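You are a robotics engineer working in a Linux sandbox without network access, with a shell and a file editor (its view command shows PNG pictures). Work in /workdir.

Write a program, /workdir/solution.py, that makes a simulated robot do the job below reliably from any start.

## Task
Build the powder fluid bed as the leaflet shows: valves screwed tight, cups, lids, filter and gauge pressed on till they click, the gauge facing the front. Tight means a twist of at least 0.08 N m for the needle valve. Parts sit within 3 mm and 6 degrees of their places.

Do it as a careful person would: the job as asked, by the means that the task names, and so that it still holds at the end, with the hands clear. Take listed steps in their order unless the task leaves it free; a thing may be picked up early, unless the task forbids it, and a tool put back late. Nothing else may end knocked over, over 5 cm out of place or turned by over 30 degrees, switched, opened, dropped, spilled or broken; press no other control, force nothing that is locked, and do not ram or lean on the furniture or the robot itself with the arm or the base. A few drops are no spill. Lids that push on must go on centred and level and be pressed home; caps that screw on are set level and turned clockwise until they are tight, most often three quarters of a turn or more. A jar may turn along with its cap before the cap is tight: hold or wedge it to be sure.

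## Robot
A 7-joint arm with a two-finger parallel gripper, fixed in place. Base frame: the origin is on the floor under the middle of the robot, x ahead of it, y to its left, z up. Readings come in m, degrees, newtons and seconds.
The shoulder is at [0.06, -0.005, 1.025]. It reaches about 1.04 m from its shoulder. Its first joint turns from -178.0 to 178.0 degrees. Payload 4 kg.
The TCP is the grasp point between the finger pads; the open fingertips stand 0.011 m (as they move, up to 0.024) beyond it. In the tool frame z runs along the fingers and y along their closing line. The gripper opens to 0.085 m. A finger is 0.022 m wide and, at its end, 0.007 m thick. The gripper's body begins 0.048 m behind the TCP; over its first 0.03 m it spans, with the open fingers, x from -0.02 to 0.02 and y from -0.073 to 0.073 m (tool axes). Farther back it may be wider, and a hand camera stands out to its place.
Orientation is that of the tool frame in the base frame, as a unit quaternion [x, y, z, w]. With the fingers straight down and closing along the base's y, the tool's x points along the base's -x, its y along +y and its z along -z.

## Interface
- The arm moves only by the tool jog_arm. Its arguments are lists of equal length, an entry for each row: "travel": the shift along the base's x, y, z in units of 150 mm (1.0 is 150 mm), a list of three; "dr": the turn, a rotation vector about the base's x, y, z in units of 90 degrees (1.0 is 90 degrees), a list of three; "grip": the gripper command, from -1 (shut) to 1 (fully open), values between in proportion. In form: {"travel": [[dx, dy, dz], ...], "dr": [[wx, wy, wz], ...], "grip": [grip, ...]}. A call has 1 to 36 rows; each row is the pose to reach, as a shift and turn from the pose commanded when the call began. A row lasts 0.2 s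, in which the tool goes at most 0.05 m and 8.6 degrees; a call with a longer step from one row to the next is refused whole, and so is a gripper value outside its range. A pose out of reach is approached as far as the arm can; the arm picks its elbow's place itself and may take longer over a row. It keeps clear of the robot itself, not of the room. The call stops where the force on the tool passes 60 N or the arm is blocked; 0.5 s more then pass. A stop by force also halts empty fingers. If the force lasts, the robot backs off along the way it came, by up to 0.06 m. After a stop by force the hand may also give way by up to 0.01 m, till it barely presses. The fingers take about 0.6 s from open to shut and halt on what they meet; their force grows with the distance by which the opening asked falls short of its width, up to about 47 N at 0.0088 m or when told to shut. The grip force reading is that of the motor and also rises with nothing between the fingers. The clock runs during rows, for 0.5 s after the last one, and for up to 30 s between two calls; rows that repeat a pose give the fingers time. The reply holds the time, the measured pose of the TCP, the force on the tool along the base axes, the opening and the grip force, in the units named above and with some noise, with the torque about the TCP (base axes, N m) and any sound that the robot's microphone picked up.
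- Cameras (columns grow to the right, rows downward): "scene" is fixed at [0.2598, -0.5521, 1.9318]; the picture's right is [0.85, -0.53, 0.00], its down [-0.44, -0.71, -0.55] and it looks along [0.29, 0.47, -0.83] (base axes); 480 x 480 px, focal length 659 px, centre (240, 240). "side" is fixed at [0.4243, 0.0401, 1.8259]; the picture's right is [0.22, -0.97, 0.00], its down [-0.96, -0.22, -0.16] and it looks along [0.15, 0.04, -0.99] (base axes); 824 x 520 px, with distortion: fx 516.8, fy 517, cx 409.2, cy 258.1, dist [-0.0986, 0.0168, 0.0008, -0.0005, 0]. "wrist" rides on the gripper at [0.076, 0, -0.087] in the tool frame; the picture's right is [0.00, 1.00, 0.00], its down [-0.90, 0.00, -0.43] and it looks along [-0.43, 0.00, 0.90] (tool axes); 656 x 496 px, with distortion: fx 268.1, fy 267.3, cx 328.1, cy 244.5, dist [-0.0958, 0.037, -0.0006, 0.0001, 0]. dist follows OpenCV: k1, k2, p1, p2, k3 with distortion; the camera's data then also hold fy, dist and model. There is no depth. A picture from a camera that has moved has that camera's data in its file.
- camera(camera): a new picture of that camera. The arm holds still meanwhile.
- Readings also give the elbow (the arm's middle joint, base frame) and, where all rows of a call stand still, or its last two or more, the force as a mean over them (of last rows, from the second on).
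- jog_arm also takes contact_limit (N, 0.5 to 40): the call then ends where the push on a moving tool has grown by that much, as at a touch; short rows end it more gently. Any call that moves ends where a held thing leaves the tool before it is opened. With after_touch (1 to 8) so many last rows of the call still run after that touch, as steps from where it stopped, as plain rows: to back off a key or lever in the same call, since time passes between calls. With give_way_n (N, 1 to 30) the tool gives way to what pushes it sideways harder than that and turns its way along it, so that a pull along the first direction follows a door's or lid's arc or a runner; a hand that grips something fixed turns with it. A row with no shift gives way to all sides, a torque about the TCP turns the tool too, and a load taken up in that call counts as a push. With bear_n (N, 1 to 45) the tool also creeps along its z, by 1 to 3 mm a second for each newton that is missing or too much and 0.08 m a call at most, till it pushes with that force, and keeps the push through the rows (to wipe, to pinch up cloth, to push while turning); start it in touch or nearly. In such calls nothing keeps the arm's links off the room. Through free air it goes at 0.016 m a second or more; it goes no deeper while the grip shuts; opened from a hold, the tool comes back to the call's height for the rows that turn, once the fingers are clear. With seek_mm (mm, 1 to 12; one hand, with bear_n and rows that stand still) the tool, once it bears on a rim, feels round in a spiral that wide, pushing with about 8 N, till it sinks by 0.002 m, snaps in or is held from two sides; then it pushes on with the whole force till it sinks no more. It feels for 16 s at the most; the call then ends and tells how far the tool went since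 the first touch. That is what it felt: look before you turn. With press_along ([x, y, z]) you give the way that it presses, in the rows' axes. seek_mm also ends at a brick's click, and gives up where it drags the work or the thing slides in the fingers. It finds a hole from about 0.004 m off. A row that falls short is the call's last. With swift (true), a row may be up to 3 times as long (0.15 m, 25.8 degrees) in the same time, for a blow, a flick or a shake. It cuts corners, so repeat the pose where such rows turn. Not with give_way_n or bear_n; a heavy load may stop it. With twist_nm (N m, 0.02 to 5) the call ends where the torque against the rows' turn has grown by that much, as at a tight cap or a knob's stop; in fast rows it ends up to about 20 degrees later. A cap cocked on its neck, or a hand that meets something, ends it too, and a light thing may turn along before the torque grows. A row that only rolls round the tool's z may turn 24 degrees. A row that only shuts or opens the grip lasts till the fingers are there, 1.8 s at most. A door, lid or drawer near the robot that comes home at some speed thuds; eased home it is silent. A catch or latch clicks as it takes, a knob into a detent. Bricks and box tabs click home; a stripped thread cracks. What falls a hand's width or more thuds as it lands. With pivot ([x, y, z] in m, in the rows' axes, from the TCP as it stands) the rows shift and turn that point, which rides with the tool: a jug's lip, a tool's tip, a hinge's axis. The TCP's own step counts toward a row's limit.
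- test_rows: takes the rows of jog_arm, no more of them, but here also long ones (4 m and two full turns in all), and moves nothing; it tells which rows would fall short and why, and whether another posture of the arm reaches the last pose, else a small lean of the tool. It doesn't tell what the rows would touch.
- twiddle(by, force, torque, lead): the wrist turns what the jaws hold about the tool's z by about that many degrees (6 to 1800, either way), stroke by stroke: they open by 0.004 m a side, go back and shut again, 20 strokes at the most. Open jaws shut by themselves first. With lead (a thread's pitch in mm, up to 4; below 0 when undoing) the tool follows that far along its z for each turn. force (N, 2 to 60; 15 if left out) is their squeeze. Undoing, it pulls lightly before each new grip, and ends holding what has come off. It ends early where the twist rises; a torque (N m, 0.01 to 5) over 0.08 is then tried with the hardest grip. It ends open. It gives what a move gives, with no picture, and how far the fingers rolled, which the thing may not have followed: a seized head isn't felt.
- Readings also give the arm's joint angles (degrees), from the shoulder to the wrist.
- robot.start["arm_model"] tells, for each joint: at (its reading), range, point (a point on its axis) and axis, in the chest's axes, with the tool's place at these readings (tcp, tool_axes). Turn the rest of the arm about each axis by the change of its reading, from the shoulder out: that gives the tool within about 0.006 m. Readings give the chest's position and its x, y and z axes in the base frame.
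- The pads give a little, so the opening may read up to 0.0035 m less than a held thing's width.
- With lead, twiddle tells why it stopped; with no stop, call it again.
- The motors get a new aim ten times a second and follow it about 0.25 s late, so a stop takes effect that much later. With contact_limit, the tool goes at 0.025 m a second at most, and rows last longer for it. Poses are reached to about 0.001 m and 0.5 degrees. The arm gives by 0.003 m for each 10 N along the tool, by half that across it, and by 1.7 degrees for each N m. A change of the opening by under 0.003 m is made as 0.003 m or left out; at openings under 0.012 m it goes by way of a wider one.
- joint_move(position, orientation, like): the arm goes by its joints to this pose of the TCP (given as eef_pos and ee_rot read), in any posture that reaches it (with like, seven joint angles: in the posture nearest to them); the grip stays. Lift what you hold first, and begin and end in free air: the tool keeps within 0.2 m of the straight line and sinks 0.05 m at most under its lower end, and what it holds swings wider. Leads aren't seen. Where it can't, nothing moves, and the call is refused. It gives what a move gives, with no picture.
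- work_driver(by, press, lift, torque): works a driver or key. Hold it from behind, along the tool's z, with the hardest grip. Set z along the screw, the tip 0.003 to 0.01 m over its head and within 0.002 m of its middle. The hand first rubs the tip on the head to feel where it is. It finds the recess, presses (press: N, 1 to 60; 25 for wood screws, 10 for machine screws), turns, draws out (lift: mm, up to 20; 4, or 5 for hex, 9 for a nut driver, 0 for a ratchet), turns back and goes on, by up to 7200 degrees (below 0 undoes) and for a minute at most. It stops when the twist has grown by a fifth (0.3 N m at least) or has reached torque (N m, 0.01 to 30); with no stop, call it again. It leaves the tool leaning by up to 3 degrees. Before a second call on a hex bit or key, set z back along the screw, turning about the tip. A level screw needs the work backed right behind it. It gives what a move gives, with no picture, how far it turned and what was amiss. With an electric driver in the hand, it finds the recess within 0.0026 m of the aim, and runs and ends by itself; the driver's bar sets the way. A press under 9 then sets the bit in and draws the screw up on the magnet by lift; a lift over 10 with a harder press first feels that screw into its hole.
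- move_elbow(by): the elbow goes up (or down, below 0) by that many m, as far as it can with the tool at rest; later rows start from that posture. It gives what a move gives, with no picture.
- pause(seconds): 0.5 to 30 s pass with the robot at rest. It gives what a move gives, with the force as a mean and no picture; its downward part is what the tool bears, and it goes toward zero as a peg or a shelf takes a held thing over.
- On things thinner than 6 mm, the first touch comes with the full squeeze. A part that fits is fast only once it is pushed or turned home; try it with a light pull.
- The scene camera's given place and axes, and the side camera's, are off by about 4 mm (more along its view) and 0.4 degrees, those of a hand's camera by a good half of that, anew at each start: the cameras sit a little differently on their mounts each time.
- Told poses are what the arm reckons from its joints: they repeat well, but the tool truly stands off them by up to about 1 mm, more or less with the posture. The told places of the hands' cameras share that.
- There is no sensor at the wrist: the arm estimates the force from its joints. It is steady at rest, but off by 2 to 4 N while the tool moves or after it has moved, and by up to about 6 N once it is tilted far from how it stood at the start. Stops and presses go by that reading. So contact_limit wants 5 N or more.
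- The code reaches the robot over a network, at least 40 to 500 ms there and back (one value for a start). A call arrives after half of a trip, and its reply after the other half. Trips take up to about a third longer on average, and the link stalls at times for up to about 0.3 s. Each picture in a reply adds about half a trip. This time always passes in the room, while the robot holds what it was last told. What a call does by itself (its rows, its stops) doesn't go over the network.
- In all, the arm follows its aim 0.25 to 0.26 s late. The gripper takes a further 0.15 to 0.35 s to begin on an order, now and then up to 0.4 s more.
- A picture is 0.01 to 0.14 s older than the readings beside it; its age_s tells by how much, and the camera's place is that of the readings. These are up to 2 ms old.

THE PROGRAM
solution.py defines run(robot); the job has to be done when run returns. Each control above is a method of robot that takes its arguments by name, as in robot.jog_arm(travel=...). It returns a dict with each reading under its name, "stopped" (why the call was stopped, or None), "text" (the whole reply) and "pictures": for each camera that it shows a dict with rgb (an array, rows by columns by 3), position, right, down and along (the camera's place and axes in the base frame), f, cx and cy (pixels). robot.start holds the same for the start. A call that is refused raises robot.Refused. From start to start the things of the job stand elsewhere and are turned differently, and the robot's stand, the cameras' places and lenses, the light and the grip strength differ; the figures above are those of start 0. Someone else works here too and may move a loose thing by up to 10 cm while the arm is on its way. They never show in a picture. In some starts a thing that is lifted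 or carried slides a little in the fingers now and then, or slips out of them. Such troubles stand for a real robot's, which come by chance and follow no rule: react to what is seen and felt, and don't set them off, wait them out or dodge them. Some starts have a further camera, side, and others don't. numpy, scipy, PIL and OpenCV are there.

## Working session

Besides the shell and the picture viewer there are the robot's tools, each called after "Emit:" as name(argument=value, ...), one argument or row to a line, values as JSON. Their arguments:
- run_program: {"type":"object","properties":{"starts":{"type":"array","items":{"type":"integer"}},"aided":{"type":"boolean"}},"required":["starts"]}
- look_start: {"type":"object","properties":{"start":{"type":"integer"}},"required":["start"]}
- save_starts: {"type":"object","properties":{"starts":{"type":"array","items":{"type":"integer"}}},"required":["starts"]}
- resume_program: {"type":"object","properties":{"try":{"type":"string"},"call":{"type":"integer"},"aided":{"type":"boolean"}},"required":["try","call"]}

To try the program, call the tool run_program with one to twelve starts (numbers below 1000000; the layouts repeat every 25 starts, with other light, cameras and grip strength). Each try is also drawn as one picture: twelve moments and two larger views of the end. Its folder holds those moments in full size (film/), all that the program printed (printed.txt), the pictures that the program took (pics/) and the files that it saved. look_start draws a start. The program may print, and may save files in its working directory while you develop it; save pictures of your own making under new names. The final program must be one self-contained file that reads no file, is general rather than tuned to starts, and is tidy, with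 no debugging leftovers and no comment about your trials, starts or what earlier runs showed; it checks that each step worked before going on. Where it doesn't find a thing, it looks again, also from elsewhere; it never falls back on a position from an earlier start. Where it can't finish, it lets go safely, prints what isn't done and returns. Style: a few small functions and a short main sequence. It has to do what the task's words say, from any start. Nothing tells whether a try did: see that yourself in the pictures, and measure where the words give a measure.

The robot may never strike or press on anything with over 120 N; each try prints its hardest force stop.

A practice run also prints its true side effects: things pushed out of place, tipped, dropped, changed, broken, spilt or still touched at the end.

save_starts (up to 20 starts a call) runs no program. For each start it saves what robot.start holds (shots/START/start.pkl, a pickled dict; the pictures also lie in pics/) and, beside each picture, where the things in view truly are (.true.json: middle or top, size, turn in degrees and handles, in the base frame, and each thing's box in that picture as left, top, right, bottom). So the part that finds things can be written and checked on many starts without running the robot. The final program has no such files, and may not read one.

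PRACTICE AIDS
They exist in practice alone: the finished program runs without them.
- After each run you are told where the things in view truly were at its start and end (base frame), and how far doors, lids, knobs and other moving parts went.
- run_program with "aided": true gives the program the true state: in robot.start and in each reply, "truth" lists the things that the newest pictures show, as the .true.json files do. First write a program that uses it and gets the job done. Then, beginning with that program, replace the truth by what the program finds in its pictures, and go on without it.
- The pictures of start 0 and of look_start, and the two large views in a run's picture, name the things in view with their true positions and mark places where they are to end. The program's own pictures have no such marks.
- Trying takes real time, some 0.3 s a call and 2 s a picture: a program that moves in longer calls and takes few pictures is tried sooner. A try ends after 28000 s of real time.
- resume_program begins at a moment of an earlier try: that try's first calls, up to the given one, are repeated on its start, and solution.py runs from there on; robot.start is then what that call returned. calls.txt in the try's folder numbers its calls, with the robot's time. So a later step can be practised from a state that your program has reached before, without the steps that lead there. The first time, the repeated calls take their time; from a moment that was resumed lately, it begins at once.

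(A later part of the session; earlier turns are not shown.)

```bash
cd /workdir && cat src/e_match.py src/f_find.py
```

```text
# ---------------------------------------------------------------- fitting shapes to pictures

FINE, WIDE, WIDEST = (3.5, 2.5, 1.5, 1.5), (7, 5, 3.5, 2.5, 1.5), (14, 10, 7, 5, 3.5, 2.5, 1.5, 1.5)


@dataclass(eq=False)
class Thing:
    """A thing on the table. It has no frame while it is not found; its views show it where it is now."""
    name: str
    frame: np.ndarray = None
    shape: Shape = None
    views: tuple = ()
    last_frame: np.ndarray = None
    clicked: bool = False

    def __post_init__(self):
        self.shape = self.shape or SHAPES[self.name]

    def at(self, frame):
        return replace(self, frame=frame)

    @property
    def small(self):
        return self.shape.radius < 0.1

    @property
    def kind(self):
        return self.name.split()[-1]

    @property
    def middle(self):
        return apply(self.frame, self.shape.middle)

    @property
    def skin(self):
        return apply(self.frame, self.shape.points)

    def distance(self, points):
        return self.shape.distance(apply(inverse(self.frame), points))


def share_of(view, colours, pixels):
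    """For each row of pixels, how much they have the colour of that row."""
    result = np.full(pixels.shape[:-1], 0.5)
    for colour in set(colours) & set(COLOURS):
        result[colours == colour] = sample(view.layers[colour], pixels[colours == colour]) / 255
    return result


def visible_outline(view, thing, others):
    outline = thing.shape.outline(apply(inverse(thing.frame), view.eye))
    seen = view.sees(apply(thing.frame, outline[0]), others)
    return [part[seen] for part in outline]


def match_edges(view, frame, outline, reach):
    """For each point of an outline: the nearest fitting edge, its normal and its strength."""
    points, tangents, inward, inner, outer = outline
    pixels = view.project(apply(frame, points))
    along, into = (view.project(apply(frame, points + 0.1 * MM * way)) - pixels for way in (tangents, inward))
    normals = unit(along)[:, ::-1] * [1, -1]
    normals *= np.where(np.sum(normals * into, -1, keepdims=True) < 0, -1, 1)
    steps = np.arange(-reach - 2, reach + 2.1, 0.5)
    spots = pixels[:, None] + steps[:, None] * normals[:, None]
    profile, share = sample(view.even, spots), share_of(view, inner, spots)
    slope = dist(profile[:, 4:], profile[:, :-4])
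    before, here, after, steps = slope[:, 1:-3], slope[:, 2:-2], slope[:, 3:-1], steps[4:-4]
    merit = ((here >= before) & (here > after)) * np.sqrt(np.minimum(here, 0.6)) * np.exp(-(steps / reach) ** 2)
    merit *= (0.4 + share[:, 8:]) * (1 - 0.6 * share[:, :-8] * (inner != outer)[:, None])
    best = np.arange(len(points)), merit.argmax(1)
    offset = steps[best[1]] + 0.25 * (before - after)[best] / np.minimum((before - 2 * here + after)[best], -1e-6)
    strength = (merit[best] > 0) * np.clip((here[best] - 0.04) / 0.1, 0, 1)
    return pixels + np.clip(offset, -reach, reach)[:, None] * normals, normals, strength


def edge_equations(view, frame, points, match, about, tolerance):
    """Weighted linear equations for a shift and a turn of the frame about a point."""
    targets, normals, strength = match
    points = apply(frame, points)
    pixels = view.project(points)
    errors = np.sum((targets - pixels) * normals, -1)
    slopes = np.sum((view.project(points[:, None] + 1e-5 * np.eye(3)) - pixels[:, None]) * normals[:, None], -1) / 1e-5
    weights = np.sqrt(strength * min(1, 60 / len(points))) / (1 + (errors / tolerance) ** 2) / (0.3 + 0.2 * tolerance)
    return weights[:, None] * np.hstack([slopes, np.cross(points - about, slopes)]), weights * errors


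def play(shift_mm, turn_degrees, axes=np.eye(3)):
    """How far a pose may plausibly be off, along and about three axes."""
    sizes = np.r_[np.ones(3) * shift_mm * MM, np.ones(3) * np.radians(turn_degrees)]
    return np.kron(np.eye(2), axes) * sizes


def fit(thing, views, others, freedom, reaches=WIDE):
    """Moves the thing, within its freedom, until its outline lies on the edges in the pictures."""
    start, centre, state = thing.frame, thing.middle, np.zeros(6)
    for number, reach in enumerate(reaches):
        if number % 2 == 0:
            outlines = [(view, visible_outline(view, thing, others)) for view in views]
        matches = [(view, outline[0], match_edges(view, thing.frame, outline, reach))
                   for view, outline in outlines if len(outline[0]) > 5]
        for _ in range(3 if matches else 0):
            rows, errors = map(np.concatenate, zip(*(
                edge_equations(view, thing.frame, points, match, thing.middle, 0.6 * reach)
                for view, points, match in matches)))
            rows = rows @ freedom
            state += np.linalg.solve(rows.T @ rows + np.eye(6), rows.T @ errors - state)
            thing.frame = nudged(start, freedom @ state, centre)


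def calibrated_mount(base, views):
    """Fits the base and the camera's place on the hand together, from views that differ in roll."""
    start, state = base.frame, np.zeros(12)
    sizes = np.r_[np.diag(play((20, 20, 0.01), (0.01, 0.01, 5))), np.diag(play((2, 2, 3), 0.4))]
    for reach in (9, 7) + WIDE + FINE[2:]:
        outlines = [visible_outline(view, base, ()) for view in views]
        matches = [(view, outline[0], match_edges(view, base.frame, outline, reach))
                   for view, outline in zip(views, outlines) if len(outline[0]) > 5]
        for _ in range(3):
            normal, push = np.eye(12), -state
            for view, points, match in matches:
                rows, errors = edge_equations(view, base.frame, points, match, base.frame[:3, 3], 0.6 * reach)
                own, _ = edge_equations(view, base.frame, points, match, view.eye, 0.6 * reach)
                rows = np.hstack([rows, -own @ np.kron(np.eye(2), view.frame[:3, :3])]) * sizes * 2
                normal, push = normal + rows.T @ rows, push + rows.T @ errors * 2
            state = state + np.linalg.solve(normal, push)
            base.frame = nudged(start, (state * sizes)[:6], start[:3, 3])
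            mount = nudged(np.eye(4), (state * sizes)[6:], np.zeros(3))
            for view in views:
                view.remount(mount)
    return mount


def painted(view, thing, most=250):
    """What a picture would show of a thing: points, their colours and the pixels that each stands for."""
    points, colours, normals = thing.skin, thing.shape.colours, thing.shape.normals @ thing.frame[:3, :3].T
    depth = dist(points, view.eye)
    order = np.argsort(depth)
    order = order[np.sum(normals * (view.eye - points), -1)[order] > 0]
    cell = 1.3 * thing.shape.spacing * view.lens[0, 0] / max((thing.middle - view.eye) @ view.frame[:3, 2], 0.05)
    front = order[np.unique(view.project(points[order]) // cell @ [1, 4096], return_index=True)[1]]
    front = front[np.isin(colours[front], list(COLOURS))]
    stride = 1 + len(front) // most
    return points[front[::stride]], colours[front[::stride]], stride * cell ** 2


def agreement(thing, views, others):
    """The shares of its outline and of its colours that the pictures confirm, and of it that is in sight."""
    edges, colours, sight = [np.zeros(0)], [np.zeros(0)], 0
    for view in views:
        points, names, _ = painted(view, thing)
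        seen = view.sees(points, others)
        outline = visible_outline(view, thing, others)
        if seen.sum() > 5 and len(outline[0]) > 5:
            targets, _, strength = match_edges(view, thing.frame, outline, 2.5)
            edges.append(strength * (dist(targets, view.project(apply(thing.frame, outline[0]))) < 1.3))
            colours.append(share_of(view, names[seen], view.project(points[seen])[:, None])[:, 0])
            sight = max(sight, seen.mean())
    return (np.concatenate(edges).mean(), np.concatenate(colours).mean(), sight) if sight else (0, 0, 0)


# ---------------------------------------------------------------- searching pictures for things

UPRIGHT, LYING, FACE_UP, INVERTED = (spin(X, degrees) for degrees in (0, 90, -90, 180))
ANY, ALL_ROUND, FACING_ROBOT = (0,), range(0, 360, 18), range(-162, -17, 6)
EVIDENCE = {"white": 0.4, "dial": 0.5, "grey": 0.2}


@dataclass
class Looks:
    """How to search for a kind of thing: the colours of its telling patches (none for its own hue), their least
    and most area in square mm, its resting poses with their headings, and how far it may tilt from them."""
    colours: tuple
    area: tuple
    rests: list
    tilt: float = 0.01
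    reaches: tuple = FINE


LOOKS = {
    "base": Looks(("orange",), (150, 7000), [(UPRIGHT, range(0, 360, 5))], reaches=WIDE),
    "leaflet": Looks(("paper",), (15e3, 1e6), [(spin(X, 65), FACING_ROBOT)], reaches=(30, 30, 20) + WIDEST),
    "board": Looks(("wood",), (12e3, 7e4), [(UPRIGHT, FACING_ROBOT)], reaches=WIDEST),
    "cup": Looks((), (150, 4500), [(UPRIGHT, ANY), (LYING, ALL_ROUND), (INVERTED, ANY)], 6),
    "filter": Looks(("blue",), (200, 2500), [(UPRIGHT, ANY), (LYING, ALL_ROUND)], 8),
    "lid": Looks((), (400, 4500), [(UPRIGHT, ANY), (INVERTED, ANY), (spin(X, 139), ALL_ROUND[::2]),
                                   (spin(X, 35), ALL_ROUND[::2])], 6),
    "gauge": Looks(("black", "glare"), (250, 4000), [(rest, ALL_ROUND) for rest in (UPRIGHT, LYING, FACE_UP)]
                   + [(spin(Y, tilt), ALL_ROUND) for tilt in (68, -68, 100, -100)], 8),
    "valve": Looks(("black",), (150, 2000), [(UPRIGHT, ANY), (LYING, ALL_ROUND), (INVERTED, ANY)], 8),
    "disc": Looks(("cream",), (250, 2500), [(UPRIGHT, ANY), (LYING, ALL_ROUND[:10])], 1.5),
}


def in_workspace(point):
    return 0.33 < point[0] < 1.15 and abs(point[1]) < 0.7


def unexplained(view, known):
    """A mask of the pixels that neither the hand nor a known thing accounts for."""
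    mask = view.free.astype(np.uint8)
    for thing in known:
        if thing.kind != "board" and view.sees(thing.skin[::20]).any():
            points, _, area = painted(view, thing, most=10 ** 6)
            for pixel in view.project(points).round().astype(int).tolist():
                cv2.circle(mask, pixel, round(area ** 0.5), 0, -1)
    return mask


def patches(masks, colour, area):
    """The middles of crisp, unexplained patches of a colour, each from the view that shows it best."""
    found, kept = [], []
    for view, mask in masks.items():
        picked = cv2.morphologyEx((view.layers[colour] > 127) * mask, cv2.MORPH_OPEN, np.ones((3, 3)))
        contrast = cv2.morphologyEx(view.even, cv2.MORPH_GRADIENT, np.ones((5, 5))).max(-1)
        inner = cv2.erode(view.free.astype(np.uint8), np.ones((5, 5)), borderValue=0)
        for rim in cv2.findContours(picked, cv2.RETR_LIST, cv2.CHAIN_APPROX_NONE)[0]:
            moments, (columns, rows) = cv2.moments(rim), rim[:, 0].T
            if moments["m00"] < 12 or cv2.contourArea(rim, True) > 0:
                continue
            pixel = np.array([moments["m10"], moments["m01"]]) / moments["m00"]
            spot = view.on_level(pixel, TABLE + 0.03)[0]
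            size = cv2.contourArea((view.on_level(rim, TABLE + 0.03)[:, :2] / MM).astype(np.float32))
            crispness = np.percentile(contrast[rows, columns], 20) * min(size / area[0], 2)
            if area[0] < size < area[1] and in_workspace(spot):
                rank = dist(spot, view.eye) + (not inner[rows, columns].all()) + (crispness < 0.5)
                found.append((rank, view, pixel, spot, size ** 0.5 * MM, crispness))
    for _, view, pixel, spot, size, crispness in sorted(found, key=lambda patch: patch[0]):
        if all(dist(spot, other[3]) > 0.5 * max(size, 0.03) for other in kept):
            kept.append((crispness, view, pixel, spot))
    return [patch[1:] for patch in sorted(kept, key=lambda patch: -patch[0])[:12]]


def colour_support(masks, thing, shifts):
    """For each shift of a thing: the area in square mm that shows its colours, less that which does not."""
    total, middle = np.zeros(len(shifts)), thing.middle
    for view, mask in masks.items():
        points, colours, area = painted(view, thing, most=150 if thing.small else 400)
        pixels = view.project(points)[:, None] + view.project(middle + shifts) - view.project(middle)
        weights = np.array([EVIDENCE.get(colour, 1) for colour in colours])[:, None] * sample(mask, pixels)
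        scale = (middle - view.eye) @ view.frame[:3, 2] / view.lens[0, 0] / MM
        total += np.sum(weights * (share_of(view, colours, pixels) - 0.35), 0) * area * scale ** 2
    return total / len(masks)


def resting(thing, frame, spot, level=TABLE):
    """The frame shifted so that the thing rests at that level with its middle over the spot."""
    placed = thing.at(frame)
    return shifted(frame, np.r_[(spot - placed.middle)[:2], level - placed.skin[:, 2].min()])


def guesses(thing, colour, view, pixel, masks):
    """The resting poses that explain a patch best."""
    grid = np.array(list(itertools.product(range(-2, 3), range(-2, 3), [0]))) * max(3 * MM, thing.shape.radius / 16)
    ray, found = view.rays(pixel)[0], []
    lifts = np.outer(np.linspace(0, 0.025, 5 if thing.small else 1), ray / ray[2])

    def best_of(frame, shifts):
        support = colour_support(masks, thing.at(frame), shifts)
        return support.max(), shifted(frame, shifts[support.argmax()])

    def anchored(frame):
        frame = resting(thing, frame, view.on_level(pixel, TABLE + 0.03)[0])
        points, colours, _ = painted(view, thing.at(frame))
        anchor = (points[colours == colour] if colour in colours else points).mean(0)
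        return best_of(shifted(frame, view.on_level(pixel, anchor[2])[0] - anchor), np.vstack(grid + lifts[:, None]))

    def climbed(guess, step):
        for _ in range(8):
            turns = [nudged(guess[1], np.r_[0, 0, 0, Z * np.radians(turn)], thing.at(guess[1]).middle)
                     for turn in {0, step, -step}]
            better = max((best_of(frame, grid / 2) for frame in turns), key=lambda other: other[0])
            if better[0] <= guess[0] + 0.005 * abs(guess[0]):
                break
            guess = better
        return guess

    for rest, headings in LOOKS[thing.kind].rests:
        tried, step = [anchored(spin(Z, heading) @ rest) for heading in headings], np.ptp(headings[:2]) / 2
        found += [(guess, step) for before, guess, after in zip(tried[-1:] + tried, tried, tried[1:] + tried)
                  if guess[0] >= max(before[0], after[0], 0)]
    found = [climbed(*peak) for peak in sorted(found, key=lambda peak: -peak[0][0])[:5]]
    return [frame for support, frame in found if support > 0.6 * max(guess[0] for guess in found)]


def leads(wanted, masks):
    """Poses worth trying for a thing, each with the views that show its place."""
    def near(spot, first=None):
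        return sorted((view for view in masks if view is first or view.sees(spot[None])[0]),
                      key=lambda view: (view is not first, dist(view.eye, spot)))[:4]

    looks = LOOKS[wanted.kind]
    if wanted.last_frame is not None:
        yield wanted.last_frame, near(wanted.at(wanted.last_frame).middle)
    for colour in looks.colours or wanted.name.split()[:1]:
        for view, pixel, spot in patches(masks, colour, looks.area):
            views = near(spot, view)
            for frame in guesses(wanted, colour, view, pixel, {other: masks[other] for other in views[:3]}):
                yield frame, views


def candidates(wanted, masks, known):
    """Scored poses at which the pictures show a thing."""
    looks = LOOKS[wanted.kind]
    freedom = play(4 if wanted.small else (25, 25, 0.01), (looks.tilt, looks.tilt, 8))
    for frame, views in leads(wanted, masks):
        thing = replace(wanted, frame=frame, views=tuple(views))
        fit(thing, views, known, freedom, looks.reaches)
        edges, colours, sight = agreement(thing, views, known)
        if (len(views) > 1 and edges > (0.58 if thing.small else 0.35) and colours > (0.42 if edges < 0.7 else 0.3)
                and sight > 0.25 and thing.skin[:, 2].min() > TABLE - 5 * MM):
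            yield colour_support({view: masks[view] for view in views}, thing, np.zeros((1, 3)))[0] * edges ** 2, thing


def crowds(one, other):
    """Whether two things would stand in each other."""
    if dist(one.middle, other.middle) > one.shape.radius + other.shape.radius:
        return False
    return max(np.mean(a.distance(b.skin[::3]) < 1.5 * MM) for a, b in ((one, other), (other, one))) > 0.15


def search(missing, views, known):
    """Gives a frame to as many of the missing things as the pictures show."""
    for kinds in ("base", "leaflet", "cup lid filter", "disc", "gauge valve", "board"):
        wanted, found = [thing for thing in missing if thing.kind in kinds.split()], []
        masks = {view: unexplained(view, known) for view in views} if wanted else {}
        scored = [entry for sort in {thing.name: thing for thing in wanted}.values()
                  for entry in candidates(sort, masks, known)]
        for _, candidate in sorted(scored, key=lambda entry: -entry[0]):
            thing = next((t for t in wanted if t.name == candidate.name and t not in found), None)
            if thing and not any(crowds(candidate, other) for other in known + found if other.small == thing.small):
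                thing.frame, thing.views = candidate.frame, candidate.views
                found.append(thing)
        known = known + found
```

```bash
cd /workdir && cat src/g_arm.py src/h_scene.py
```

```text
# ---------------------------------------------------------------- the arm

SHOULDER = np.array([0.06, 0, 1.025])
UPPER_ARM, FOREARM, WRIST_TO_TCP = 0.4208, 0.3144, 0.3095
FULL_OPENING = 0.085
HOME = pose([0.52, 0, 1.05]) @ spin(X, 180)


def outward(point):
    return unit((point - SHOULDER) * [1, 1, 0])


def unrolled_x(position, pointing):
    """The tool's x axis at zero roll, with the camera on the side away from the robot."""
    out = outward(position - WRIST_TO_TCP * pointing)
    return unit(out - np.sum(out * pointing, -1, keepdims=True) / (1.000001 - pointing[..., 2:]) * (pointing - Z))


def hand_pose(position, pointing, roll=0.0):
    x = apply(spin(pointing, roll), unrolled_x(position, pointing))
    return pose(position, np.column_stack([x, np.cross(pointing, x), pointing]))


def leaning(position, lean, roll=0.0):
    """A hand pose that points down, leaning away from the robot by so many degrees."""
    return hand_pose(np.asarray(position), unit(np.tan(np.radians(lean)) * outward(position) - Z), roll)


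def roll_of(tools):
    x = unrolled_x(tools[..., :3, 3], tools[..., :3, 2])
    return np.degrees(np.arctan2(-np.sum(x * tools[..., :3, 1], -1), np.sum(x * tools[..., :3, 0], -1)))


def strain(tools):
    """How near the arm comes to its limits of reach, bend and roll: 0 at ease, 1 at a limit."""
    pointing = tools[..., :3, 2]
    wrist = tools[..., :3, 3] - WRIST_TO_TCP * pointing - SHOULDER
    reach, toward = dist(wrist)[..., None], unit(wrist)
    along = np.minimum((UPPER_ARM ** 2 - FOREARM ** 2 + reach ** 2) / (2 * reach), UPPER_ARM)
    elbow = along * toward + np.sqrt(UPPER_ARM ** 2 - along ** 2) * unit(Z - toward[..., 2:] * toward)
    loads = [(reach[..., 0] - 0.67) / 0.054, (0.33 - reach[..., 0]) / 0.06,
             (angle(wrist - elbow, pointing) - 90) / 18, (np.abs(roll_of(tools)) - 110) / 48]
    return np.maximum(np.max(loads, axis=0), 0)


def between(start, end, step=0.04, turn=7.5):
    """Poses from one to another, never rolling through the wrist's stop."""
    rolls, pointing = (roll_of(start), roll_of(end)), (start[:3, 2], end[:3, 2])
    count = 1 + int(max(dist(end[:3, 3], start[:3, 3]) / step, np.hypot(angle(*pointing), rolls[1] - rolls[0]) / turn))
    while True:
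        tools = [hand_pose(start[:3, 3] + share * (end - start)[:3, 3],
                           unit(pointing[0] + share * (pointing[1] - pointing[0])), np.interp(share, (0, 1), rolls))
                 for share in np.linspace(0, 1, count + 1)]
        if all(dist(rotation_between(a, b)) < turn for a, b in zip(tools, tools[1:])):
            return tools[1:]
        count += 1


class Arm:
    """The robot's controls. The tool is its pose as told last, the aim its pose as commanded."""

    def __init__(self, robot):
        self.robot, self.heard_click, self.opening = robot, False, FULL_OPENING
        self.note(robot.start)

    def note(self, reply):
        self.aim = self.tool = pose(reply["eef_pos"], Rotation.from_quat(reply["ee_rot"]).as_matrix())
        self.width, joints = reply["width"], reply["joint angles"]
        self.tangled = abs(joints[2]) > 60 or abs(joints[4]) > 90 or joints[5] < 0
        self.heard_click |= bool(re.search(r"heard:.*(snap|click)", reply["text"]))
        return not reply.get("stopped")

    def jog(self, shifts, turns=None, **options):
        """Runs rows of shifts in m and turns in degrees; tells whether nothing stopped them."""
        shifts = np.array(shifts, float)
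        turns = np.zeros_like(shifts) if turns is None else np.array(turns, float)
        grip = float(np.clip(2 * self.opening / FULL_OPENING - 1, -1, 1))
        aim = nudged(self.aim, np.r_[shifts[-1], np.radians(turns[-1])], self.aim[:3, 3])
        try:
            free = self.note(self.robot.jog_arm(travel=(shifts / 0.15).tolist(), dr=(turns / 90).tolist(),
                                                grip=[grip] * len(shifts), **options))
        except self.robot.Refused:
            return False
        miss = np.r_[(self.tool - aim)[:3, 3], np.radians(rotation_between(aim, self.tool))]
        if free and dist(miss[:3]) < 2 * MM and dist(miss[3:]) < np.radians(1):
            self.aim = nudged(aim, 0.3 * miss, aim[:3, 3])
        return free

    def follow(self, tools):
        for first in range(0, len(tools), 24):
            rows = tools[first:first + 24]
            shifts, turns = zip(*(((row - self.aim)[:3, 3], rotation_between(self.aim, row)) for row in rows))
            if not self.jog(shifts, turns):
                return False
            if dist(self.tool[:3, 3], rows[-1][:3, 3]) > 8 * MM or dist(rotation_between(self.tool, rows[-1])) > 4:
                return False
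        return True

    def shift(self, by, step=0.015, **options):
        return self.jog(np.linspace(0, by, 2 + int(dist(by) / step))[1:], **options)

    def feel(self, by):
        """Shifts slowly until the tool touches something; tells whether the way was free."""
        return self.shift(by, step=max(4 * MM, dist(by) / 34), contact_limit=6)

    def grip(self, opening):
        self.opening = opening
        self.jog(np.zeros((2, 3)))

    def bear_down(self, newtons, **options):
        self.jog(np.zeros((10, 3)), bear_n=newtons, press_along=[0, 0, -1], **(options or {"give_way_n": 3}))

    def push(self, most):
        """Bears down harder and harder, up to so many newtons, until there is a click."""
        for newtons in (22, 30, 38, 45):
            if not self.heard_click:
                self.bear_down(min(newtons, most))
            if newtons >= most:
                break

    def unwind(self):
        """Goes to a plain posture, elbow up, high over the middle of the table."""
        with suppress(self.robot.Refused):
            self.note(self.robot.joint_move(position=HOME[:3, 3].tolist(), like=[0, 20, 0, 82, 0, 78, 0],
                                            orientation=Rotation.from_matrix(HOME[:3, :3]).as_quat().tolist()))


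# ---------------------------------------------------------------- keeping track of the table

KIT = (["base", "leaflet", "rack board", "cup board", "filter", "gauge"] + 3 * ["valve", "disc"]
       + [f"{hue} {kind}" for hue in HUES for kind in ("cup", "lid")])
HEADROOM = 16 * MM


class Mishap(Exception):
    """A move did not go as planned."""


@dataclass
class Hold:
    """A pose of the tool in a part's frame, and the width between the fingers there."""
    grasp: np.ndarray
    width: float
    cost: float = 0.0


def survey_poses(roll):
    rings = ((0.58, 30, range(44, -45, -22)), (0.47, 12, range(-44, 45, 22)))
    return [leaning(apply(spin(Z, bearing), radius * X) + [SHOULDER[0], 0, 1.03], lean, roll)
            for radius, lean, bearings in rings for bearing in bearings]


def vantage(spot, distance, roll):
    """A hand pose that points at a spot, as steeply as the arm's reach allows."""
    pointings = [leaning(spot, lean)[:3, 2] for lean in range(0, 55, 5)]
    tools = [hand_pose(spot - distance * pointing, pointing, roll) for pointing in pointings]
    return next((tool for tool in tools if strain(tool) < 0.6), tools[-1])


def levelled(thing):
    """The thing's frame, set exactly upright if it is nearly so."""
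    axis = thing.frame[:3, 2]
    if thing.kind == "disc" and axis[2] < -0.5:
        return thing.frame @ pose(2 * thing.shape.middle) @ INVERTED
    return nudged(thing.frame, np.r_[0, 0, 0, np.cross(axis, Z)], thing.middle) if angle(axis, Z) < 7 else thing.frame


def corners_of(shape):
    return np.array([corner for block in shape.solids for corner in itertools.product(*zip(block.low, block.high))])


class Scene:
    """What is known of the things on the table, kept up to date with the hand camera."""

    def __init__(self, arm):
        self.arm, self.things = arm, [Thing(name) for name in KIT]
        self.base, self.leaflet, self.rack = self.things[:3]
        self.mount, self.cast = np.eye(4), None
        self.held, self.hold, self.surveyed = None, None, False
        self.last_seen = []

    def others(self, thing=None):
        return [other for other in self.things if other.frame is not None and other not in (thing, self.held)]

    def missing(self):
        return [thing for thing in self.things if thing.frame is None]

    def lose(self, thing):
        self.last_seen.append(np.r_[thing.middle[:2], TABLE])
        thing.frame, thing.views, thing.last_frame = None, (), thing.frame

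    def raised(self, tool):
        """The pose lifted until hand and load clear all things, and drawn back from the leaflet and into reach."""
        points = corners_of(hand_shape(round(self.arm.width / MM)))
        if self.held:
            points = np.vstack([points, apply(inverse(self.hold.grasp), self.held.shape.points[::10])])
        tops = [thing.skin[:, 2].max() for thing in self.others(self.leaflet)] + [TABLE + 0.085]
        tool = shifted(tool, Z * max(0, max(tops) + HEADROOM - apply(tool, points)[:, 2].min()))
        for _ in range(40):
            clear = self.leaflet.frame is None or apply(inverse(self.leaflet.frame) @ tool, points)[:, 2].min() > 0.012
            beside = not clear and self.leaflet.distance(apply(tool, points)).min() > 0.05
            if (clear or beside) and dist(apply(tool, -WRIST_TO_TCP * Z), SHOULDER) < 0.72:
                break
            tool = shifted(tool, -4 * MM * outward(tool[:3, 3]))
        return tool

    def go(self, *poses):
        rows = [row for start, end in zip((self.arm.aim,) + poses, poses) for row in between(start, end)]
        if not self.arm.follow(rows):
            raise Mishap("the arm was stopped on its way")
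        if self.held and abs(self.arm.width - self.hold.width) > 6 * MM:
            raise Mishap(f"the {self.held.name} slipped from the fingers")

    def rise(self):
        self.go(self.raised(self.arm.aim))

    def travel(self, goal):
        """Goes up, across over everything, and down to the goal."""
        start = self.raised(self.arm.aim)
        self.go(start, *map(self.raised, between(start, self.raised(goal), step=0.03, turn=7)), goal)

    def home(self):
        with suppress(Mishap):
            self.travel(HOME)
        self.arm.unwind()

    def picture(self):
        picture = self.arm.robot.camera(camera="wrist")["pictures"]["wrist"]
        view = View(picture, self.arm.tool, self.arm.width, self.mount, self.cast)
        if self.held:
            self.measure_hold(view)
            view.cover(self.held.skin)
        return view

    def picture_from(self, tool):
        self.travel(self.raised(tool))
        return self.picture()

    def measure_hold(self, view):
        """Finds how the held part sits between the fingers, where it may have slid down or swung."""
        expected, best = view.tool @ inverse(self.hold.grasp), (-1, None)
        freedom, pads = play((1, 0.4, 1), (0.4, 1, 0.4), view.tool[:3, :3]), view.tool[:3, 3]
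        for swing, slide in itertools.product((0, 1, -1, 2, -2), (0, 1, 2, -1, 3, 4, 5, 6, 7)):
            step = np.r_[-4 * MM * slide * Z, np.radians(9 * swing) * view.tool[:3, 1]]
            trial = self.held.at(nudged(expected, step, pads))
            fit(trial, [view], (), freedom, WIDE + FINE[2:])
            edges, colours, _ = agreement(trial, [view], ())
            merit = edges + 0.5 * colours - 0.02 * abs(slide) - 0.08 * abs(swing)
            best = max(best, (merit, trial.frame), key=lambda entry: entry[0])
            if edges > 0.75 and colours > 0.6:
                break
        self.held.frame = best[1]
        self.hold = replace(self.hold, grasp=inverse(self.held.frame) @ view.tool)

    def track(self, thing, view):
        """Follows a thing in a new picture; tells how far it has moved."""
        others = self.others(thing)
        if dist(thing.middle, view.eye) > 0.25 + 2 * thing.shape.radius or not view.sees(thing.skin[::20]).any():
            return 0
        if agreement(thing, [view], others)[2] < (0.6 if thing.small else 0.4):
            return 0
        trial = thing.at(thing.frame)
        fit(trial, [view], others, play((3, 3, 0.7 if thing.small else 0.01), (0.01, 0.01, 5 if thing.small else 1)))
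        edges, colours, _ = agreement(trial, [view], others)
        if edges < 0.35 or thing.small and (edges < 0.5 or colours < 0.25):
            self.lose(thing)
            return np.inf
        moved = dist(trial.skin[::20], thing.skin[::20]).max() if not thing.small else dist(trial.middle, thing.middle)
        if moved > 2.5 * MM:
            thing.frame, thing.views = trial.frame, ()
        thing.views = (view,) + thing.views[:3]
        return moved

    def look(self, *focus):
        """Takes a picture and measures some things closely; tells whether all things are where they were."""
        view = self.picture()
        stayed = [self.track(thing, view) < (6 if thing.small or thing in (self.base, *focus) else 20) * MM
                  for thing in self.others()
                  if thing in (self.leaflet, *focus) or angle(view.eye - thing.middle, Z) < 68]
        for thing in self.others():
            if thing in focus:
                self.measure(thing, view)
        return all(stayed)

    def measure(self, thing, view):
        if thing.small:
            views, others, tilted = {view, *thing.views}, self.others(thing), thing.at(thing.frame)
            for trial, tilt in ((thing, 0.01), (tilted, LOOKS[thing.kind].tilt / 2)):
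                fit(trial, views, others, play(2, (tilt, tilt, 5)), FINE)
            if agreement(tilted, views, others)[0] > agreement(thing, views, others)[0] + 0.05:
                thing.frame = levelled(tilted)
        else:
            thing.frame = shifted(levelled(thing), Z * (TABLE - thing.frame[2, 3]))
            fit(thing, [view], self.others(thing), play((2, 2, 0.7), (0.1, 0.1, 1)), FINE)

    def find(self):
        """Searches for what is missing: around where it was last seen, then all over the table."""
        rounds = [[vantage(spot, 0.24, roll) for roll in (-70, 0, 70)] for spot in self.last_seen[:1]]
        for poses in rounds + [survey_poses(0), survey_poses(60)]:
            if self.missing():
                self.search([self.picture_from(tool) for tool in poses])
        self.last_seen = []

    def search(self, views):
        missing = self.missing()
        search(missing, views, self.others())
        for thing in missing:
            if thing.frame is not None and thing.small:
                skin = thing.skin
                gap = min([skin[:, 2].min() - TABLE] + [other.distance(skin).min() for other in self.others(thing)])
                thing.frame = shifted(levelled(thing), -gap * Z * (gap > 2.5 * MM))
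                self.measure(thing, thing.views[0])

    def survey(self):
        """Finds the base, calibrates the camera on it, and finds everything else."""
        self.arm.unwind()
        for roll in (0, 60, -60):
            views = [self.picture_from(tool) for tool in survey_poses(roll)]
            self.cast = np.median([view.cast for view in views], axis=0)
            for view in views:
                view.balance(self.cast)
            search([self.base, self.leaflet], views, [])
            if self.base.frame is not None:
                close = [self.picture_from(vantage(self.base.middle, 0.13, turn)) for turn in (110, 0, -110)]
                self.mount = calibrated_mount(self.base, close + list(self.base.views))
                for view in views:
                    view.remount(self.mount)
                self.surveyed = True
                return self.search(views + close)
        raise Mishap("the base is not in sight")

    def attach(self, part, seat):
        """Makes a mounted part a piece of the base."""
        solids = self.base.shape.solids + tuple(solid.moved(seat) for solid in part.shape.solids)
        self.base.shape = Shape(*solids, spacing=3 * MM)
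        self.things.remove(part)
```

```bash
cd /workdir && cat src/i_plan.py src/k_main.py
```

```text
# ---------------------------------------------------------------- planning grips and routes

PITCHES = np.arange(-172.5, 181, 7.5)
ROOMS = ((8 * MM, 0), (5 * MM, 0.5), (3 * MM, 1.5))  # room beside each open finger, and its cost
APPROACH, DETOUR, GOOD_ENOUGH = 35 * MM, 4, 6
HAND_CAMERA = (0.076, 0, -0.087)
JAWS = {  # a frame whose y is the closing line, the width there, how far past it the fingertips go, and a cost
    "valve": [(up(27), 25, (7, 3.5), 0), (up(7.5), 13.5, (4,), 2.5), (up(17) @ LYING, 33.7, (5,), 3)],
    "disc": [(up(5), 33.2, (2.2,), 0), (up(5), 33.2, (0.7, 4), 2)],
    "cup": [(up(54), 49.2, (12, 6), 0), (up(38), 49.2, (8,), 0.7), (up(15), 51, (8,), 2),
            (up(36) @ LYING, 72, (4,), 3)],
    "lid": [(up(19), 17.2, (5, 2.5, 0), 0), (up(9), 51.5, (2, 6), 2)],
    "filter": [(up(44), 27.5, (10, 5), 0), (up(30), 27.5, (6,), 1), (up(33.5) @ LYING, 67, (5,), 3)],
    "gauge": [(up(45) @ spin(Z, turn), 20, (10, 4), 0) for turn in (0, 180)]
    + [(up(45) @ spin(Y, swing) @ spin(Z, 90), 39.4, (5, 2), 2.3 if swing % 180 else 0.8)
       for swing in range(0, 360, 30)],
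}
SET_DOWN = {"valve": [LYING], "disc": [UPRIGHT], "cup": [UPRIGHT, LYING], "lid": [UPRIGHT, spin(X, 50)],
            "filter": [LYING], "gauge": [LYING, FACE_UP]}
ENTRY = {"valve": 12, "disc": 4, "cup": 16, "lid": 6, "filter": 12, "gauge": 12}  # how deep a part goes into its seat
SHORTFALL = {"valve": 4, "disc": 4.5}  # how far over its seat it may be let go, if more than 2 mm


def pitched(frame, pitch, opening, depth):
    """A tool pose that points down the frame's z, pitched about its y, with the fingertips so far past its origin."""
    return frame @ spin(Y, 180 + pitch) @ pose(Z * (depth - fingertip(opening)))


@lru_cache(maxsize=None)
def holds_of(name):
    """All ways to hold a part at which the hand touches it with the pads alone."""
    holds, shape = [], SHAPES[name]
    for frame, width, depths, cost in JAWS[name.split()[-1]]:
        for pitch, (rank, depth) in itertools.product(PITCHES if cost < 3 else (0, 180), enumerate(depths)):
            grasp = pitched(frame, pitch, width * MM, depth * MM)
            local = apply(inverse(grasp), shape.points)
            on_pads = (np.abs(local[:, 0]) < 10 * MM) & (local[:, 2] < fingertip(width * MM) - MM)
            if (depth >= 3.4 * np.sin(np.radians(pitch)) ** 2 - 1 and np.any(local[on_pads, 1] > (width / 2 - 1) * MM)
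                    and hand_shape(round(width) + 5).distance(local[::2]).min() > MM):
                blind = name == "gauge" and shape.hides(-2 * MM * Z[None], apply(grasp, HAND_CAMERA), 2 * MM)[0]
                slant = angle(grasp[:3, 2], -Z) / 60
                holds.append(Hold(grasp, width * MM, cost + 0.6 * rank + 2 * blind + slant ** 2))
    return holds


def variants(part, frame, step=15):
    """The frames of a round part that look alike, starting with one whose y is level."""
    if part.kind == "gauge":
        return frame[None]
    start = np.degrees(np.arctan2(frame[2, 1], frame[2, 0])) if abs(frame[2, 2]) < 0.99 else 0
    return np.array([frame @ spin(Z, start - turn) for turn in range(0, 360, step)])


def backed(tool):
    return tool @ pose(-APPROACH * Z)


class Surroundings:
    """What the hand has to keep clear of around a part. Walls may stand a little way left and right of the kit."""

    def __init__(self, things, part):
        self.things = [thing for thing in things if not thing.small]
        cloud = np.vstack([thing.skin for thing in things])
        span, order = dist(cloud, part.middle), np.arange(len(cloud))
        self.cloud = cloud[(span < 0.06) | (span < 0.2) & (order % 5 == 0) | (cloud[:, 2] > 0.87) & (span < 0.4)]
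        kit = np.concatenate([thing.skin[:, 1] for thing in self.things])
        room = np.r_[kit - 0.14, kit + 0.14, part.skin[:, 1]]
        self.walls = room.min(), room.max()

    def awkwardness(self, tools, hover=0.91):
        """A cost for each pose, endless where the arm cannot take it or hover over it."""
        above = tools.copy()
        above[..., 2, 3] = np.maximum(tools[..., 2, 3] + APPROACH, hover)
        lean, load = angle(tools[..., :3, 2], -Z), np.maximum(strain(tools), strain(above))
        costs = 1.5 * load ** 2 + (lean / 45) ** 2 + 0.3 * (roll_of(tools) / 120) ** 2
        return np.where((load < 0.95) & (lean < 62), costs, np.inf)

    def clearance(self, tool, opening):
        hand = hand_shape(round(opening / MM))
        corners = apply(tool, corners_of(hand))
        gap = min(corners[:, 2].min() - TABLE, corners[:, 1].min() - self.walls[0], self.walls[1] - corners[:, 1].max())
        if gap > 0:
            local = apply(inverse(tool), self.cloud)
            local = local[(local[:, 2] < 0.035) & (np.abs(local[:, 1]) < 0.09) & (np.abs(local[:, 0] - 0.02) < 0.1)]
            gap = min(gap, hand.distance(local).min(initial=1))
        if gap > 0:
            gap = min([gap] + [thing.distance(corners).min() for thing in self.things])
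        return gap

    def tightness(self, tool, opening):
        gap = self.clearance(tool, opening)
        return 4 * max(0, 1 - gap / (7 * MM)) ** 2 if gap > 1.2 * MM else np.inf


@dataclass
class Goal:
    """Where to put a part: a seat in the frame of a host, or without one a free place."""
    host: Thing
    seat: np.ndarray

    @property
    def frame(self):
        return self.host.frame @ self.seat if self.host else self.seat


class Site:
    """A place of a part, and the best way to have each hold on it there."""

    def __init__(self, scene, part, goal, holds=None):
        self.goal, self.holds, self.known = goal, holds or holds_of(part.name), {}
        frame = shifted(goal.frame, SHORTFALL.get(part.kind, 2) * MM * Z * (goal.host is scene.base))
        self.frames = variants(part, frame)
        self.around = Surroundings(scene.others(part), part.at(frame))
        self.tools = self.frames[None] @ np.array([hold.grasp for hold in self.holds])[:, None]
        self.costs = self.around.awkwardness(self.tools)
        self.bounds = self.costs.min(1)

    def best(self, index):
        """The cost, the part's turn about its own axis and the opening for one of the holds."""
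        if index not in self.known:
            best, width = (np.inf, None, None), self.holds[index].width
            for k in np.argsort(self.costs[index]):
                tool, cost = self.tools[index, k], self.costs[index, k]
                if cost >= best[0]:
                    break
                shut = self.around.tightness(tool, width)
                for room, extra in ROOMS:
                    if cost + extra + shut < best[0]:
                        opening = min(width + 2 * room, FULL_OPENING)
                        total = cost + extra + max(shut, self.around.tightness(tool, opening))
                        if total < best[0]:
                            best = total, pose(axes=self.goal.frame[:3, :3].T @ self.frames[k][:3, :3]), opening
            self.known[index] = best
        return self.known[index]


@dataclass
class Move:
    """How to grip a part and where to take it."""
    cost: float
    part: Thing = None
    hold: Hold = None
    turn: np.ndarray = None
    opening: float = 0.0
    goal: Goal = None


def transfer(part, start, end, limit=np.inf):
    best = Move(limit)
    own = np.array([hold.cost for hold in start.holds])
    bounds = own + start.bounds + end.bounds
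    for index in np.argsort(bounds):
        if bounds[index] >= best.cost:
            break
        cost, turn, opening = start.best(index)
        if own[index] + cost + end.bounds[index] < best.cost:
            cost += own[index] + end.best(index)[0]
            if cost < best.cost:
                best = Move(cost, part, start.holds[index], turn, opening, end.goal)
    return best


def route(part, start, stops, end, depth, limit=np.inf):
    """The first move on the cheapest way with at most so many stops, with the cost of the whole way."""
    best = transfer(part, start, end, limit)
    for stop in sorted(stops, key=lambda s: (s.bounds + end.bounds).min()) if depth else ():
        if best.cost < GOOD_ENOUGH + depth * (DETOUR + 2) and best.goal is not end.goal:
            break
        first = transfer(part, start, stop, best.cost - DETOUR)
        rest = first.part and route(part, stop, stops, end, depth - 1, best.cost - DETOUR - first.cost)
        if rest and rest.part:
            best = replace(first, cost=first.cost + DETOUR + rest.cost)
    return best


def free_spots(scene, part, count=3):
    """Roomy spots within easy reach, on the table between the kit's things or on a board."""
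    things = scene.others(part)
    boards = [thing for thing in things if thing.kind == "board"]
    hull = cv2.convexHull(np.vstack([t.skin[:, :2] for t in things if t.kind in ("base", "board")]).astype(np.float32))
    cloud, rated, spots = np.vstack([thing.skin[::4] for thing in things]), [], []
    for x, y in itertools.product(np.arange(0.4, 0.85, 0.015), np.arange(-0.5, 0.5, 0.015)):
        if cv2.pointPolygonTest(hull, (x, y), True) > 0.035:
            inside = [(np.abs(apply(inverse(board.frame), [x, y, 0])[:2]) < 0.065).all() for board in boards]
            level = TABLE + BOARD_TOP * MM * any(inside)
            room = dist(cloud[cloud[:, 2] > level + 3 * MM, :2], [x, y]).min()
            if room > part.shape.radius + 3 * MM:
                rated.append((min(room, 0.075) - 0.2 * abs(dist([x, y], SHOULDER[:2]) - 0.56), np.array([x, y, level])))
    for _, spot in sorted(rated, key=lambda entry: -entry[0]):
        if len(spots) < count and all(dist(spot, other) > 0.07 for other in spots):
            spots.append(spot)
    return spots


def stops_for(scene, part):
    """Places where a part can wait to be gripped anew."""
    goals = [Goal(None, resting(part, spin(Z, heading) @ rest, spot, spot[2]))
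             for spot in free_spots(scene, part) for rest in SET_DOWN[part.kind]
             for heading in ((0,) if rest is UPRIGHT else range(0, 360, 45))]
    if part.kind in ("valve", "filter", "gauge") and scene.rack.frame is not None:
        holes = [Goal(scene.rack, at(spot, RACK_TOP - STEM) @ spin(Z, heading))
                 for spot in RACK_HOLES for heading in range(0, 360, 45 if part.kind == "gauge" else 360)]
        goals += [hole for hole in holes if all(other.distance(part.at(hole.frame).skin[::5]).min() > 5 * MM
                                                for other in scene.others(part) if other.small)]
    return [Site(scene, part, goal) for goal in goals]


def next_move(scene, pairs):
    """The best move toward bringing one of the parts to its goal: direct, by way of stops, or clearing the way."""
    sites = [(part, Site(scene, part, Goal(None, part.frame)), Site(scene, part, goal)) for part, goal in pairs]
    best, stops = Move(np.inf), {}
    for depth, limit in enumerate((np.inf, GOOD_ENOUGH + DETOUR, 99)):
        for part, start, end in sites if not depth or best.cost > limit else ():
            if depth and part not in stops:
                stops[part] = stops_for(scene, part)
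            move = route(part, start, stops.get(part, ()), end, depth, best.cost)
            best = move if move.part else best
    loose = [thing for thing in scene.others() if thing.small]
    gaps = [(other.distance(part.skin[::5]).min(), other) for part, _ in pairs for other in loose if other is not part]
    for gap, other in sorted(gaps, key=lambda entry: entry[0]):
        if not best.part and gap < 0.04:
            start = Site(scene, other, Goal(None, other.frame))
            moves = [transfer(other, start, stop) for stop in stops_for(scene, other)
                     if dist(stop.goal.frame[:3, 3], other.middle) > 0.07]
            best = min(moves + [best], key=lambda move: move.cost)
    return best


# ---------------------------------------------------------------- the job

STEPS = (
    [("valve", at(spot, PORT_TOP - STEM)) for spot in VALVE_PORTS],
    [("disc", at(spot, 46)) for spot in SOCKETS.values()],
    [(f"{hue} cup", at(spot, 34)) for hue, spot in SOCKETS.items()],
    [(f"{hue} lid", at(spot, 100)) for hue, spot in SOCKETS.items()],
    [(name, at(spot, PORT_TOP - STEM)) for name, spot in PORTS.items()],
)


def fasten(scene, part, goal):
    if part.kind == "valve":
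        return screw_tight(scene, part, goal)
    if part.kind == "disc" or part.clicked:
        return True
    return push_home(scene, part, goal) if part.kind == "cup" else press_home(scene, part, goal)


def advance(scene, seats):
    """Does the next thing for one step of the leaflet, and strikes off the seat if that completes it."""
    if not scene.surveyed:
        scene.survey()
        scene.find()
    if scene.arm.tangled:
        scene.home()
    if scene.last_seen or any(thing.name in ["base"] + [name for name, _ in seats] for thing in scene.missing()):
        scene.find()
    pairs = [(part, Goal(scene.base, seat)) for name, seat in seats for part in scene.others() if part.name == name]
    if scene.base.frame is None or not pairs:
        raise Mishap("not found: " + ", ".join(thing.name for thing in scene.missing()))
    for part, goal in pairs:
        if sits_at(part, goal):
            if fasten(scene, part, goal):
                scene.attach(part, goal.seat)
                seats[:] = [entry for entry in seats if entry[1] is not goal.seat]
            return
    alike = len({name for name, _ in seats}) == 1
    move = next_move(scene, [(part, goal) for part, goal in pairs if not alike or goal.seat is seats[0][1]])
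    if not move.part:
        return drag(scene, pairs[0][0])
    if take(scene, move):
        put(scene, move.goal)


def do_step(scene, step):
    """Works at one step of the leaflet; gives the seats that it could not fill."""
    seats, tries = list(step), 0
    while seats and tries < 18:
        count = len(seats)
        try:
            advance(scene, seats)
        except Exception as mishap:
            print(f"Trying again: {mishap}.")
            recover(scene)
            tries += 1
        tries = tries + 1 if len(seats) == count else 0
    return seats


def run(robot):
    scene = Scene(Arm(robot))
    for number, step in enumerate(STEPS):
        left = do_step(scene, step)
        if left:
            print("Not done: " + ", ".join(name for name, _ in left + sum(STEPS[number + 1:], [])))
            break
    else:
        print("The fluid bed is built.")
    scene.home()
```

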